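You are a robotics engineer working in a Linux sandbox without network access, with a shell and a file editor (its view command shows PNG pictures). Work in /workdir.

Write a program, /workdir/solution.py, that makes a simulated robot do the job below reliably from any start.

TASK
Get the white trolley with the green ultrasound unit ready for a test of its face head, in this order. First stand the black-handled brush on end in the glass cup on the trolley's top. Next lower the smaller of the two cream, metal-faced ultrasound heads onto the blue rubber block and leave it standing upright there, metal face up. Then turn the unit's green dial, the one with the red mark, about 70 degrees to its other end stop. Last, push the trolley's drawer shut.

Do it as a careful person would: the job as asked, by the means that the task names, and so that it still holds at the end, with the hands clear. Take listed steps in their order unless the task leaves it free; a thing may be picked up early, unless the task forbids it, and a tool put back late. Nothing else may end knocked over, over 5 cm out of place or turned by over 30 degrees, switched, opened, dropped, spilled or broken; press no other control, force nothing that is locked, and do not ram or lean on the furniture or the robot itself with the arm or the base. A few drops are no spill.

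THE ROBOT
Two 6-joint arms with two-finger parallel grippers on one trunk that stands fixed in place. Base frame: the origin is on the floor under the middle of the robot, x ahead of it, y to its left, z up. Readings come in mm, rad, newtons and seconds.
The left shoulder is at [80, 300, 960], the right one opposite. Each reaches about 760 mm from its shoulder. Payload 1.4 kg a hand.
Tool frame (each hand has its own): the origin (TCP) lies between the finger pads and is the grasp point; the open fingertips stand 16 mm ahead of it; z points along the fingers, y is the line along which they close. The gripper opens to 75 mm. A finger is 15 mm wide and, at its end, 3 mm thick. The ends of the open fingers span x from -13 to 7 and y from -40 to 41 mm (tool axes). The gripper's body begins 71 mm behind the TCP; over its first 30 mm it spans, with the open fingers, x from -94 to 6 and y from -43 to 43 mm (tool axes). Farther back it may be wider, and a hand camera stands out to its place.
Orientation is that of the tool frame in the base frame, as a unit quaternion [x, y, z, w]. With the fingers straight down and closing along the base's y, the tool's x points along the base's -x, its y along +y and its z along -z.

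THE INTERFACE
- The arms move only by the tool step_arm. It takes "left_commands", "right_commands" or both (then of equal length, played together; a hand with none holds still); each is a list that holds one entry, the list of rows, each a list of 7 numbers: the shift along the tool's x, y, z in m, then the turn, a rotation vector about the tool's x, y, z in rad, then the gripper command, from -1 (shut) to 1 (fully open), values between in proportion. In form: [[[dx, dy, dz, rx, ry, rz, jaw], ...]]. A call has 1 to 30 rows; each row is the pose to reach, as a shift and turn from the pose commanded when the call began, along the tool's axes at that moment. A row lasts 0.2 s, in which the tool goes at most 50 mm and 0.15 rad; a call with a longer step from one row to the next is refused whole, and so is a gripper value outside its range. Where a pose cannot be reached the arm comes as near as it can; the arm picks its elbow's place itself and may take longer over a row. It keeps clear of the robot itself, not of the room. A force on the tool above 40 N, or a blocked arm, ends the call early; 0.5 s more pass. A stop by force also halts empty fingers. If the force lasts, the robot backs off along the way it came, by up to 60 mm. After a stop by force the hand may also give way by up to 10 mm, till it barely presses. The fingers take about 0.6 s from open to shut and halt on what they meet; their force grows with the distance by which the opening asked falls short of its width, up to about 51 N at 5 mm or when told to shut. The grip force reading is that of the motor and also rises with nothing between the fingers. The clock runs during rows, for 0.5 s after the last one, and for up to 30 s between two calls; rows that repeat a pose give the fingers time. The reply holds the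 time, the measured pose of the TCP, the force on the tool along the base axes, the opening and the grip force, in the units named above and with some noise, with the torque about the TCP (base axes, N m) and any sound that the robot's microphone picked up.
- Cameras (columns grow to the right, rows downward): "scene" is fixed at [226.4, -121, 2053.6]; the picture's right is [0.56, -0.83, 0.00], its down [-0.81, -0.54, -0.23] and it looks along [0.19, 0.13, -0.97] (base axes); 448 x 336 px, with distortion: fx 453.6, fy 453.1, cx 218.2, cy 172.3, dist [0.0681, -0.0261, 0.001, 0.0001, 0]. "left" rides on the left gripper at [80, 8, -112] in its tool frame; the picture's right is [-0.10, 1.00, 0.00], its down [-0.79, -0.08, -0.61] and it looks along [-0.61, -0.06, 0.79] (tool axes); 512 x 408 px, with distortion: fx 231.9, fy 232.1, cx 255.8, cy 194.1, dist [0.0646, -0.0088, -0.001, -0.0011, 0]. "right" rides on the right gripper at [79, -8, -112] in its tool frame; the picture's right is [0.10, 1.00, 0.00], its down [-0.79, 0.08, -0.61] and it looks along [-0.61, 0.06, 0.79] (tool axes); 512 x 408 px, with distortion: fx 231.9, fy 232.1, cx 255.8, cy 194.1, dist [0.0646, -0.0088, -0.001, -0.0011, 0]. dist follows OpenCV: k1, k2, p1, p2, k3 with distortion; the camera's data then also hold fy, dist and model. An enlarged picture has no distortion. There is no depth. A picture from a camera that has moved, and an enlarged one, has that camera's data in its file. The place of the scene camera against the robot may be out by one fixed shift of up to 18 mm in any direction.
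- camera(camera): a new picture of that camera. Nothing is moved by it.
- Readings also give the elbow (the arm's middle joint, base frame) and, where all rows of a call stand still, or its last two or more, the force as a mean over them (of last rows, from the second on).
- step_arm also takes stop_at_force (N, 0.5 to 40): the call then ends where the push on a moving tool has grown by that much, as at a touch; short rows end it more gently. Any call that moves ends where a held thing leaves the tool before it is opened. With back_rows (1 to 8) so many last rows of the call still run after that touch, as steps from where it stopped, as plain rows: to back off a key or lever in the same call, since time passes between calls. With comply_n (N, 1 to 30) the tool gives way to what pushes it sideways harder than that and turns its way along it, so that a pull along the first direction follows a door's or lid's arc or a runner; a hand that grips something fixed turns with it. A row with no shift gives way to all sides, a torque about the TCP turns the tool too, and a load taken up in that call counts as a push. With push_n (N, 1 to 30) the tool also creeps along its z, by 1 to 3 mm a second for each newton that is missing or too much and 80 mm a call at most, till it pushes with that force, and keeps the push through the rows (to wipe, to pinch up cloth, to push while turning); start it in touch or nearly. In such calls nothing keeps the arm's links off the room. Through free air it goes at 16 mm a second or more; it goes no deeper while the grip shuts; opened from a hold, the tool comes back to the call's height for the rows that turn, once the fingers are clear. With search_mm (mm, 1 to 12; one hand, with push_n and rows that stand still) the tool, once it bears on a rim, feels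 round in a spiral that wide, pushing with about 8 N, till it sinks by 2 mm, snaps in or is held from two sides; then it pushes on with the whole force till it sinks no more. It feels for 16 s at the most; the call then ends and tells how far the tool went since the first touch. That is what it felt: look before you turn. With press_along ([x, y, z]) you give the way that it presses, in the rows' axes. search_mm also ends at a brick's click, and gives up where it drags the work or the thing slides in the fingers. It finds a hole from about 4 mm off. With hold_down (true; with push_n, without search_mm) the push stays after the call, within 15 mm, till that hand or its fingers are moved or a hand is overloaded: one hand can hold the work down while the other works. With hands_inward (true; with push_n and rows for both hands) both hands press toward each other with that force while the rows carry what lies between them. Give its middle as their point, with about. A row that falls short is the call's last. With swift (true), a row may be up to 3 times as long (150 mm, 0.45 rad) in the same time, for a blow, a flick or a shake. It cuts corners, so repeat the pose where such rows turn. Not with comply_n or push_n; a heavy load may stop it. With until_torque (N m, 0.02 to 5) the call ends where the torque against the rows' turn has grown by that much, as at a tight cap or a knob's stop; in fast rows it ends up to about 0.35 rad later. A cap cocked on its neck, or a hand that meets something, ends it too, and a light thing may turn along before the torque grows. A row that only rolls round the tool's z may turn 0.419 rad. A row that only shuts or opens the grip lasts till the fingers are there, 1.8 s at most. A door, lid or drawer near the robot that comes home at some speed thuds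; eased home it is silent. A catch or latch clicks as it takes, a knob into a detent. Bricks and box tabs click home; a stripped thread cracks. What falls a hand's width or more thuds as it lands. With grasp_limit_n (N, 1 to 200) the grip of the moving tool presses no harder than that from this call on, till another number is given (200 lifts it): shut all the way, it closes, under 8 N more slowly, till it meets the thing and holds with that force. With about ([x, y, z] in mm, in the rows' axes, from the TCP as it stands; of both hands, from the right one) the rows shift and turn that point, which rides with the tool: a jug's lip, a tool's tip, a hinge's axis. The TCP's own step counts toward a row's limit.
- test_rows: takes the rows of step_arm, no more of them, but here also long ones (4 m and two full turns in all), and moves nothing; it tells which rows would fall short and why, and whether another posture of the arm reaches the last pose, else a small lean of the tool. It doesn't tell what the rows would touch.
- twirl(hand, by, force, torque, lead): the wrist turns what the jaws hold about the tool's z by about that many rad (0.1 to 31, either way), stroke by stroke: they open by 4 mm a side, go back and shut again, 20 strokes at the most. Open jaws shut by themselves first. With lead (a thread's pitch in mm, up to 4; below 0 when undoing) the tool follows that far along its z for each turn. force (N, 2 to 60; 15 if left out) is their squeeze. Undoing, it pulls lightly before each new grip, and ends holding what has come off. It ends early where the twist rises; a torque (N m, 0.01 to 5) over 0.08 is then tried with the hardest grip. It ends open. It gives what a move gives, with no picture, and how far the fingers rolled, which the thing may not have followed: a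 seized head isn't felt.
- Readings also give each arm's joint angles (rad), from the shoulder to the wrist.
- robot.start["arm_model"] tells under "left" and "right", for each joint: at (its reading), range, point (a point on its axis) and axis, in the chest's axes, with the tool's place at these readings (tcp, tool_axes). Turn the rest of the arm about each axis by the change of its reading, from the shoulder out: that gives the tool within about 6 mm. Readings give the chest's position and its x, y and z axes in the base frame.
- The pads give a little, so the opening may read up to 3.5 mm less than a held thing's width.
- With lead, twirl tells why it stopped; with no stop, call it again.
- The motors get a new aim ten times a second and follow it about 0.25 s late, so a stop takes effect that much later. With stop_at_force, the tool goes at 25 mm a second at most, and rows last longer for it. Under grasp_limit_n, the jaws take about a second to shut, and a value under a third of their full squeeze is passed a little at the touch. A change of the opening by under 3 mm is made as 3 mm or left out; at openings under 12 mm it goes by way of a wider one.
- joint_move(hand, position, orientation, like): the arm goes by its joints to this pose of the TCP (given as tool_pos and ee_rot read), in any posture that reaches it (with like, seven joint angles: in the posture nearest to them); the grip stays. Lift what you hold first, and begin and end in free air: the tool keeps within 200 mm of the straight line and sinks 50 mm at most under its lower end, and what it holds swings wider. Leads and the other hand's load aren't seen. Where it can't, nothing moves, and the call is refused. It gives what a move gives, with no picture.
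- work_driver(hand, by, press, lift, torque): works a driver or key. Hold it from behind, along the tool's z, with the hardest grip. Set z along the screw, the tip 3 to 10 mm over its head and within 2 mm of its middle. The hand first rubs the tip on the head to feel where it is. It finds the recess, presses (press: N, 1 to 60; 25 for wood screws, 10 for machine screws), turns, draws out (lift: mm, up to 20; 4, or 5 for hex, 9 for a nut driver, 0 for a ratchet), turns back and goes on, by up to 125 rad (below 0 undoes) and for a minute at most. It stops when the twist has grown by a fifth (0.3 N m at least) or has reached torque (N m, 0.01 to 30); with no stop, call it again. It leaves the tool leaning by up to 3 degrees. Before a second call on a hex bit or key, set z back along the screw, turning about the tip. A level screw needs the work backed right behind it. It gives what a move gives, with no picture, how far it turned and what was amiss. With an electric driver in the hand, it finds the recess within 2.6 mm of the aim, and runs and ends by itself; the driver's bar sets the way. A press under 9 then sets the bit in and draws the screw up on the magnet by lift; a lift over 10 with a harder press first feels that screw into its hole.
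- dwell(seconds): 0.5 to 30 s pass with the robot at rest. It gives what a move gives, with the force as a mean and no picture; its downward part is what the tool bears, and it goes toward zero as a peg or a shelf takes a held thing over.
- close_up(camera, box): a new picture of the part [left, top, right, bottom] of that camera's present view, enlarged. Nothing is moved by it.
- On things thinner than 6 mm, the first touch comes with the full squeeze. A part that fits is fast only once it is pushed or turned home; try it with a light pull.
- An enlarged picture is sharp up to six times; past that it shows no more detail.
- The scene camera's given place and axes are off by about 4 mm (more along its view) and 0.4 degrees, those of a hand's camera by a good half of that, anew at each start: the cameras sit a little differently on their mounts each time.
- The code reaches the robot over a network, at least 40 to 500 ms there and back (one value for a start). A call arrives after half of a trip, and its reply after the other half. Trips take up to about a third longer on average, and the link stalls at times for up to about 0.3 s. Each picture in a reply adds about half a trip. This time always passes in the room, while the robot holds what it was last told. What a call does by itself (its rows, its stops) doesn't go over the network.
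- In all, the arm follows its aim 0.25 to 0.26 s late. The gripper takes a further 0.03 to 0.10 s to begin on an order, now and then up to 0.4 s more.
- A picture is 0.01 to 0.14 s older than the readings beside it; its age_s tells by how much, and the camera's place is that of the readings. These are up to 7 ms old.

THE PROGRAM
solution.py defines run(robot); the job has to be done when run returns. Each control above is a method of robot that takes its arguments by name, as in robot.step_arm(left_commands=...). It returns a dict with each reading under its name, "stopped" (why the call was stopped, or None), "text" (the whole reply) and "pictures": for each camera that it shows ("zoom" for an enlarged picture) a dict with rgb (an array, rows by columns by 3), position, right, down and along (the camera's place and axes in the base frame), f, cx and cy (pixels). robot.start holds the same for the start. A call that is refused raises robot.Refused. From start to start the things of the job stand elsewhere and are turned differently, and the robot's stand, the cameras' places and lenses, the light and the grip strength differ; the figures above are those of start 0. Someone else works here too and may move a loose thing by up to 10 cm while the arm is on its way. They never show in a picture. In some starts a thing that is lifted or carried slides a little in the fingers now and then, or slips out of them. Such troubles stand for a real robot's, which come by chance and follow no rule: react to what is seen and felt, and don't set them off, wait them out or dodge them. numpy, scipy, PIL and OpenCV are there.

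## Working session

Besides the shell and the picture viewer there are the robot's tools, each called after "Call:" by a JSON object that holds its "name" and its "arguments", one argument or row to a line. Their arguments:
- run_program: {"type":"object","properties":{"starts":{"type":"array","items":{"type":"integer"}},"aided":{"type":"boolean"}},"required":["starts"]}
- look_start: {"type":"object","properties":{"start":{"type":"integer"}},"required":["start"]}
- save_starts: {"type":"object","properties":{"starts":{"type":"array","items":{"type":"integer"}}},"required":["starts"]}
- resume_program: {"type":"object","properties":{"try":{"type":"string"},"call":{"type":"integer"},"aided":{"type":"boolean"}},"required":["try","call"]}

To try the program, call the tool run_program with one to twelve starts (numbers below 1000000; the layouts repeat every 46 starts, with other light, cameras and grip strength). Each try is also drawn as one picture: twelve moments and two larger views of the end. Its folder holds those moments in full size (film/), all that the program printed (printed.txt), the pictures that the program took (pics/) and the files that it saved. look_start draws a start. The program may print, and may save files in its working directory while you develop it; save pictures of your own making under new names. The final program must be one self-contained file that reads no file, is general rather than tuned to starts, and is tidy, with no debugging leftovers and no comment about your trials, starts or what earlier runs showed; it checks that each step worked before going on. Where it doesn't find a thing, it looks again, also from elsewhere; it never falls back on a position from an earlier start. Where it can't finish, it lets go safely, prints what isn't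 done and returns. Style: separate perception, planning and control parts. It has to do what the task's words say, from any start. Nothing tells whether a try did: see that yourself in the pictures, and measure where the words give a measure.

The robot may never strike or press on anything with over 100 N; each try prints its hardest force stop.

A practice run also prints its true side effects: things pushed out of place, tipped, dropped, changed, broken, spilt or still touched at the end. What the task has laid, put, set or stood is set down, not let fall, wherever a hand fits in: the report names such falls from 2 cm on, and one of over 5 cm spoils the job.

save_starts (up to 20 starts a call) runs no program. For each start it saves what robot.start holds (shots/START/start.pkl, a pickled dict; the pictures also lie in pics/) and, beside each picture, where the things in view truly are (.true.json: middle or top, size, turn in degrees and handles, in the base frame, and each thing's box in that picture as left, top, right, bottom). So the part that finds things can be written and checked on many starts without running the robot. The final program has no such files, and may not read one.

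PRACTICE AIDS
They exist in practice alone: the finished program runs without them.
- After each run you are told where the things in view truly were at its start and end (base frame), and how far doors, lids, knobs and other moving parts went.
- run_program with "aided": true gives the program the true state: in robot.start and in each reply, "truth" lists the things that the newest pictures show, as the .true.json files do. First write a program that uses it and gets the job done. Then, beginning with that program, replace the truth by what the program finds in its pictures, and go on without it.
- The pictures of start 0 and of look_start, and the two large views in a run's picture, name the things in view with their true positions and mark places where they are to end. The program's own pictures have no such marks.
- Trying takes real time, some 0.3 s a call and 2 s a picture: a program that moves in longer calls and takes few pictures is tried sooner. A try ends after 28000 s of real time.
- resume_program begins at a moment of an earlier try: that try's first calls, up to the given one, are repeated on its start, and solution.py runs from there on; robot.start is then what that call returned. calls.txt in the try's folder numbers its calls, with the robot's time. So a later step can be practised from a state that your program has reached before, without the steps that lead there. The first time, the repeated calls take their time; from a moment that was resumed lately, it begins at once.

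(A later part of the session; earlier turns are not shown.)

View /workdir/runs/067_start2064/film.png

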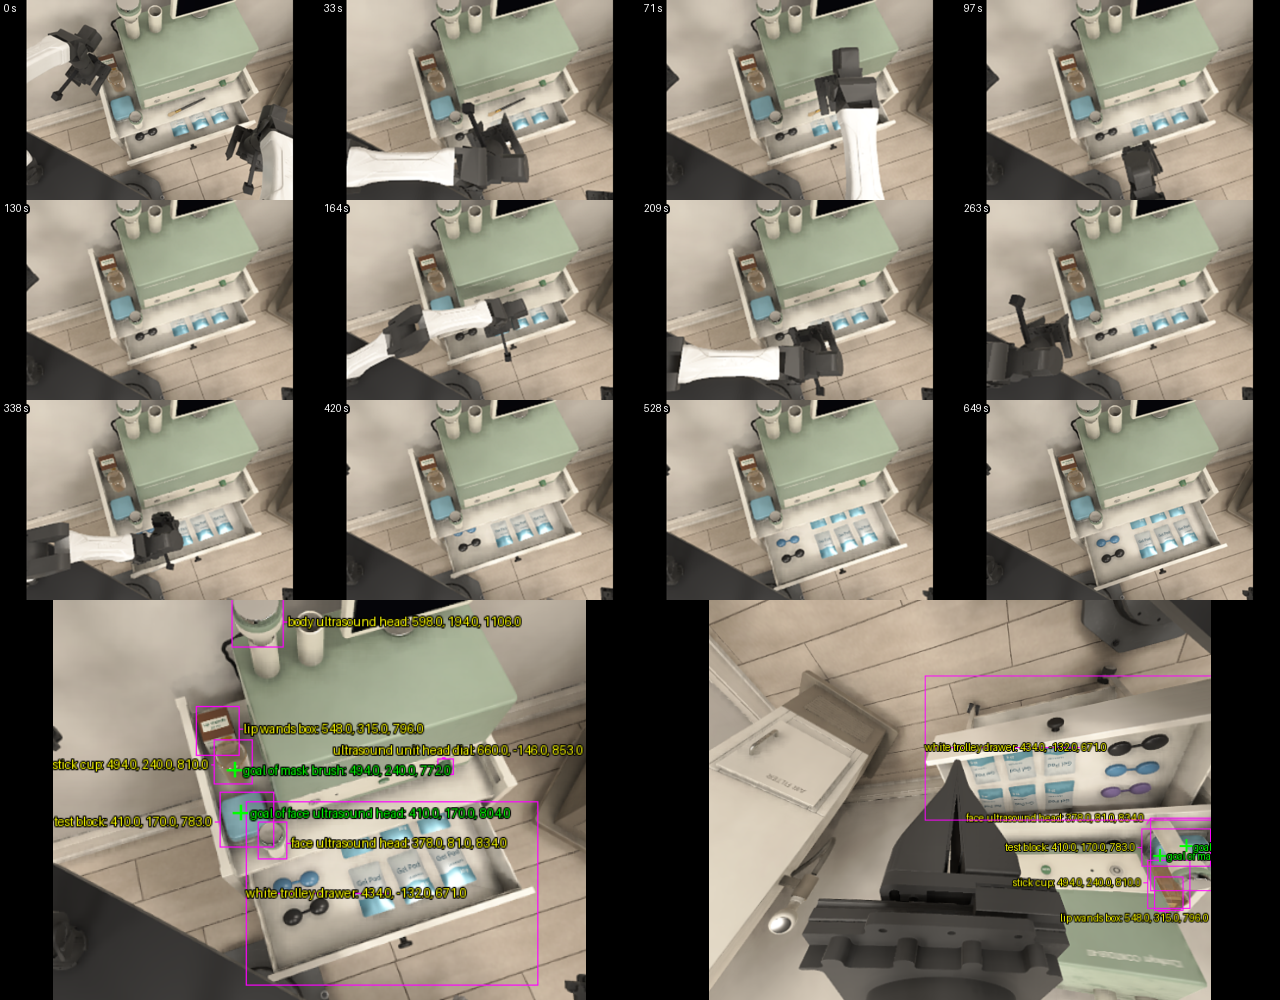

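View /tmp/m1.png

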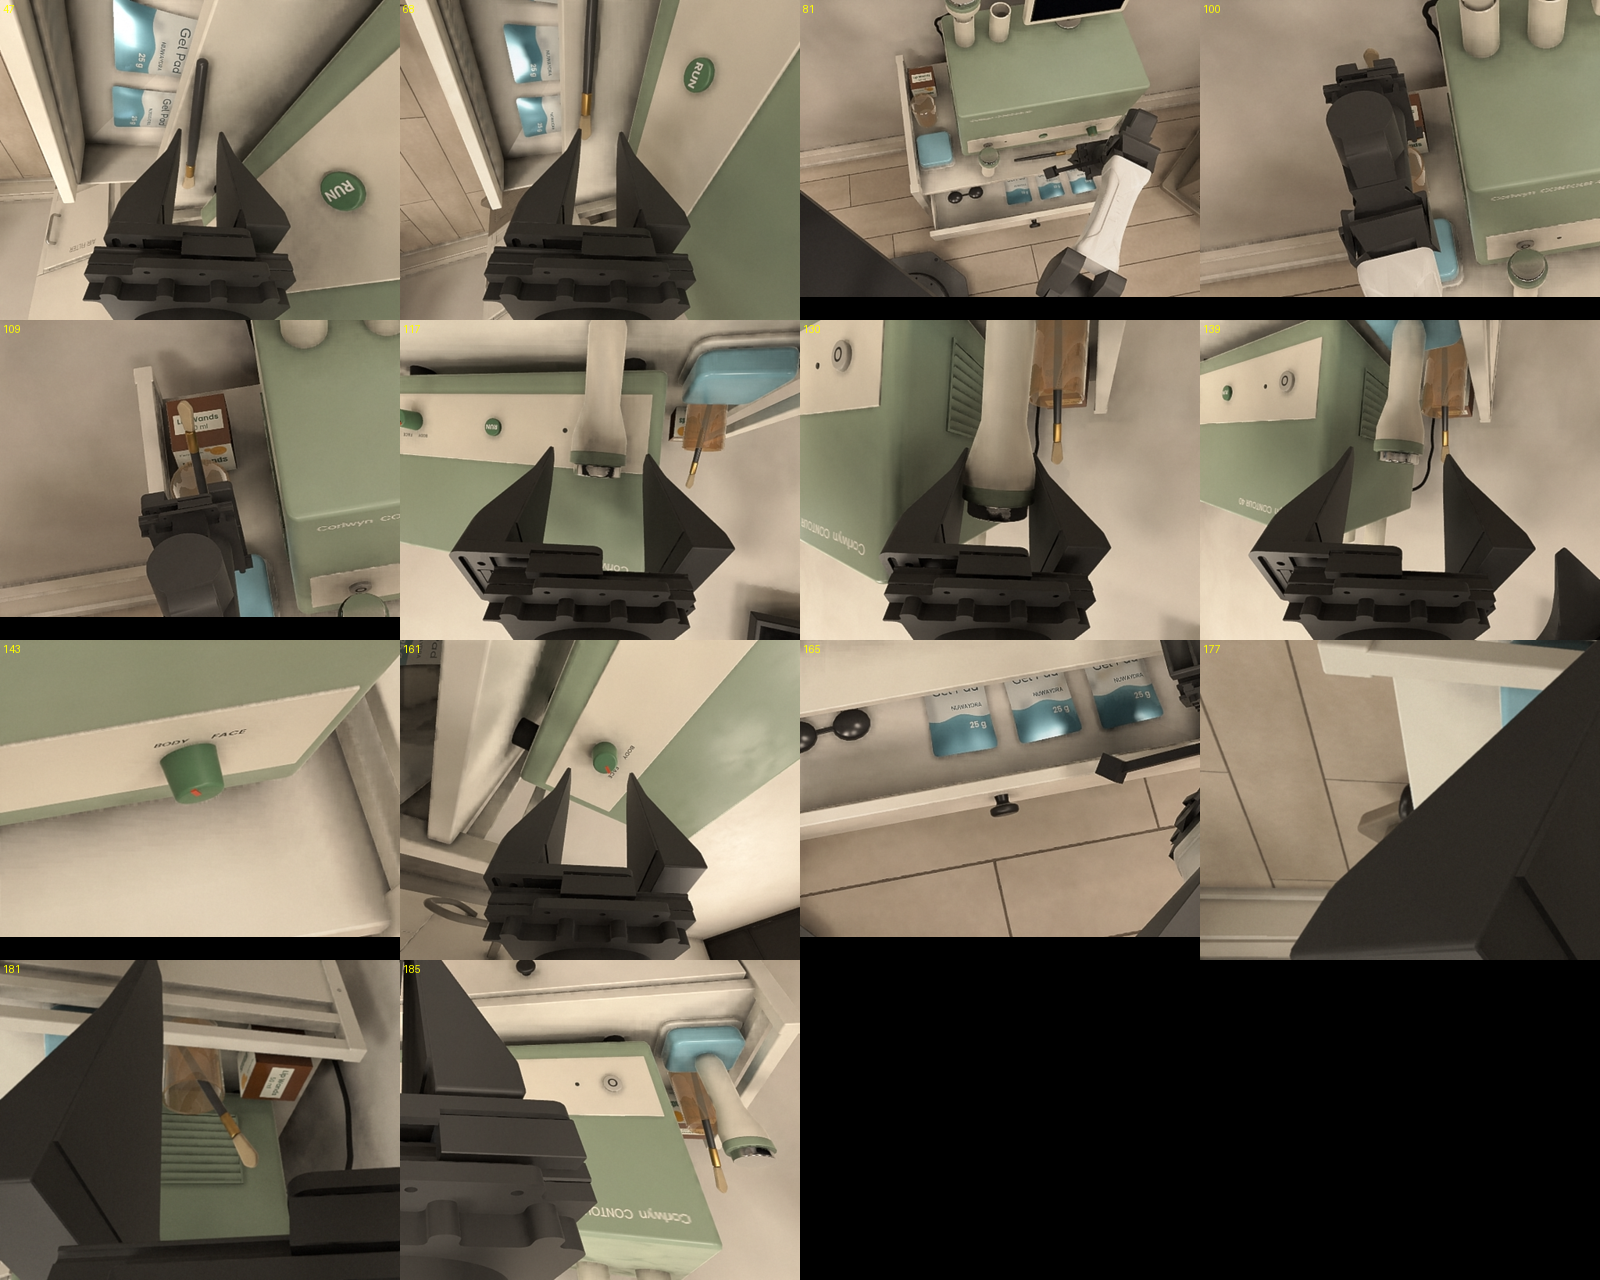

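View /workdir/runs/067_start2071/film.png

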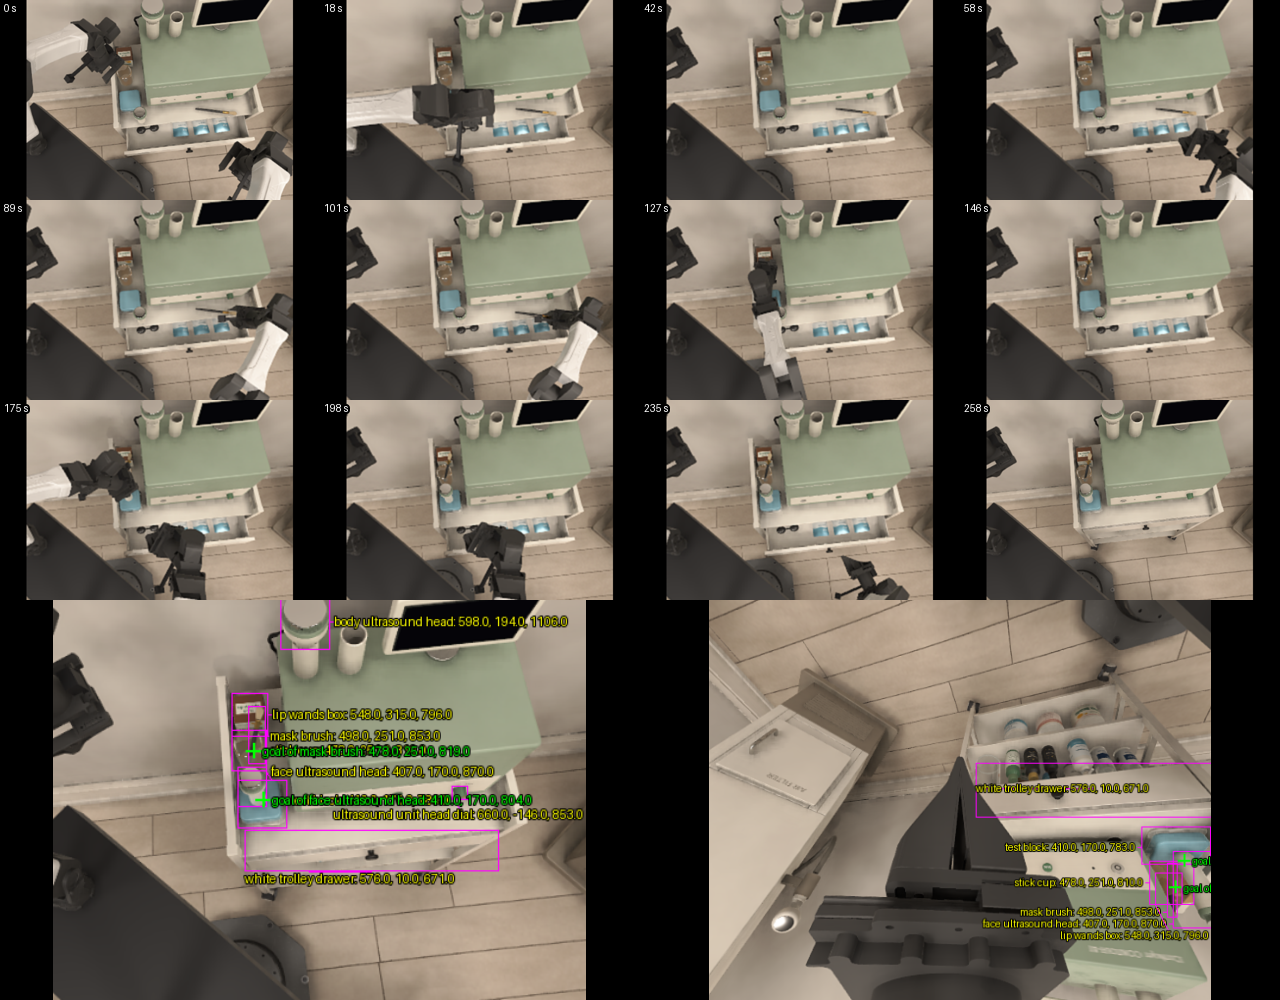

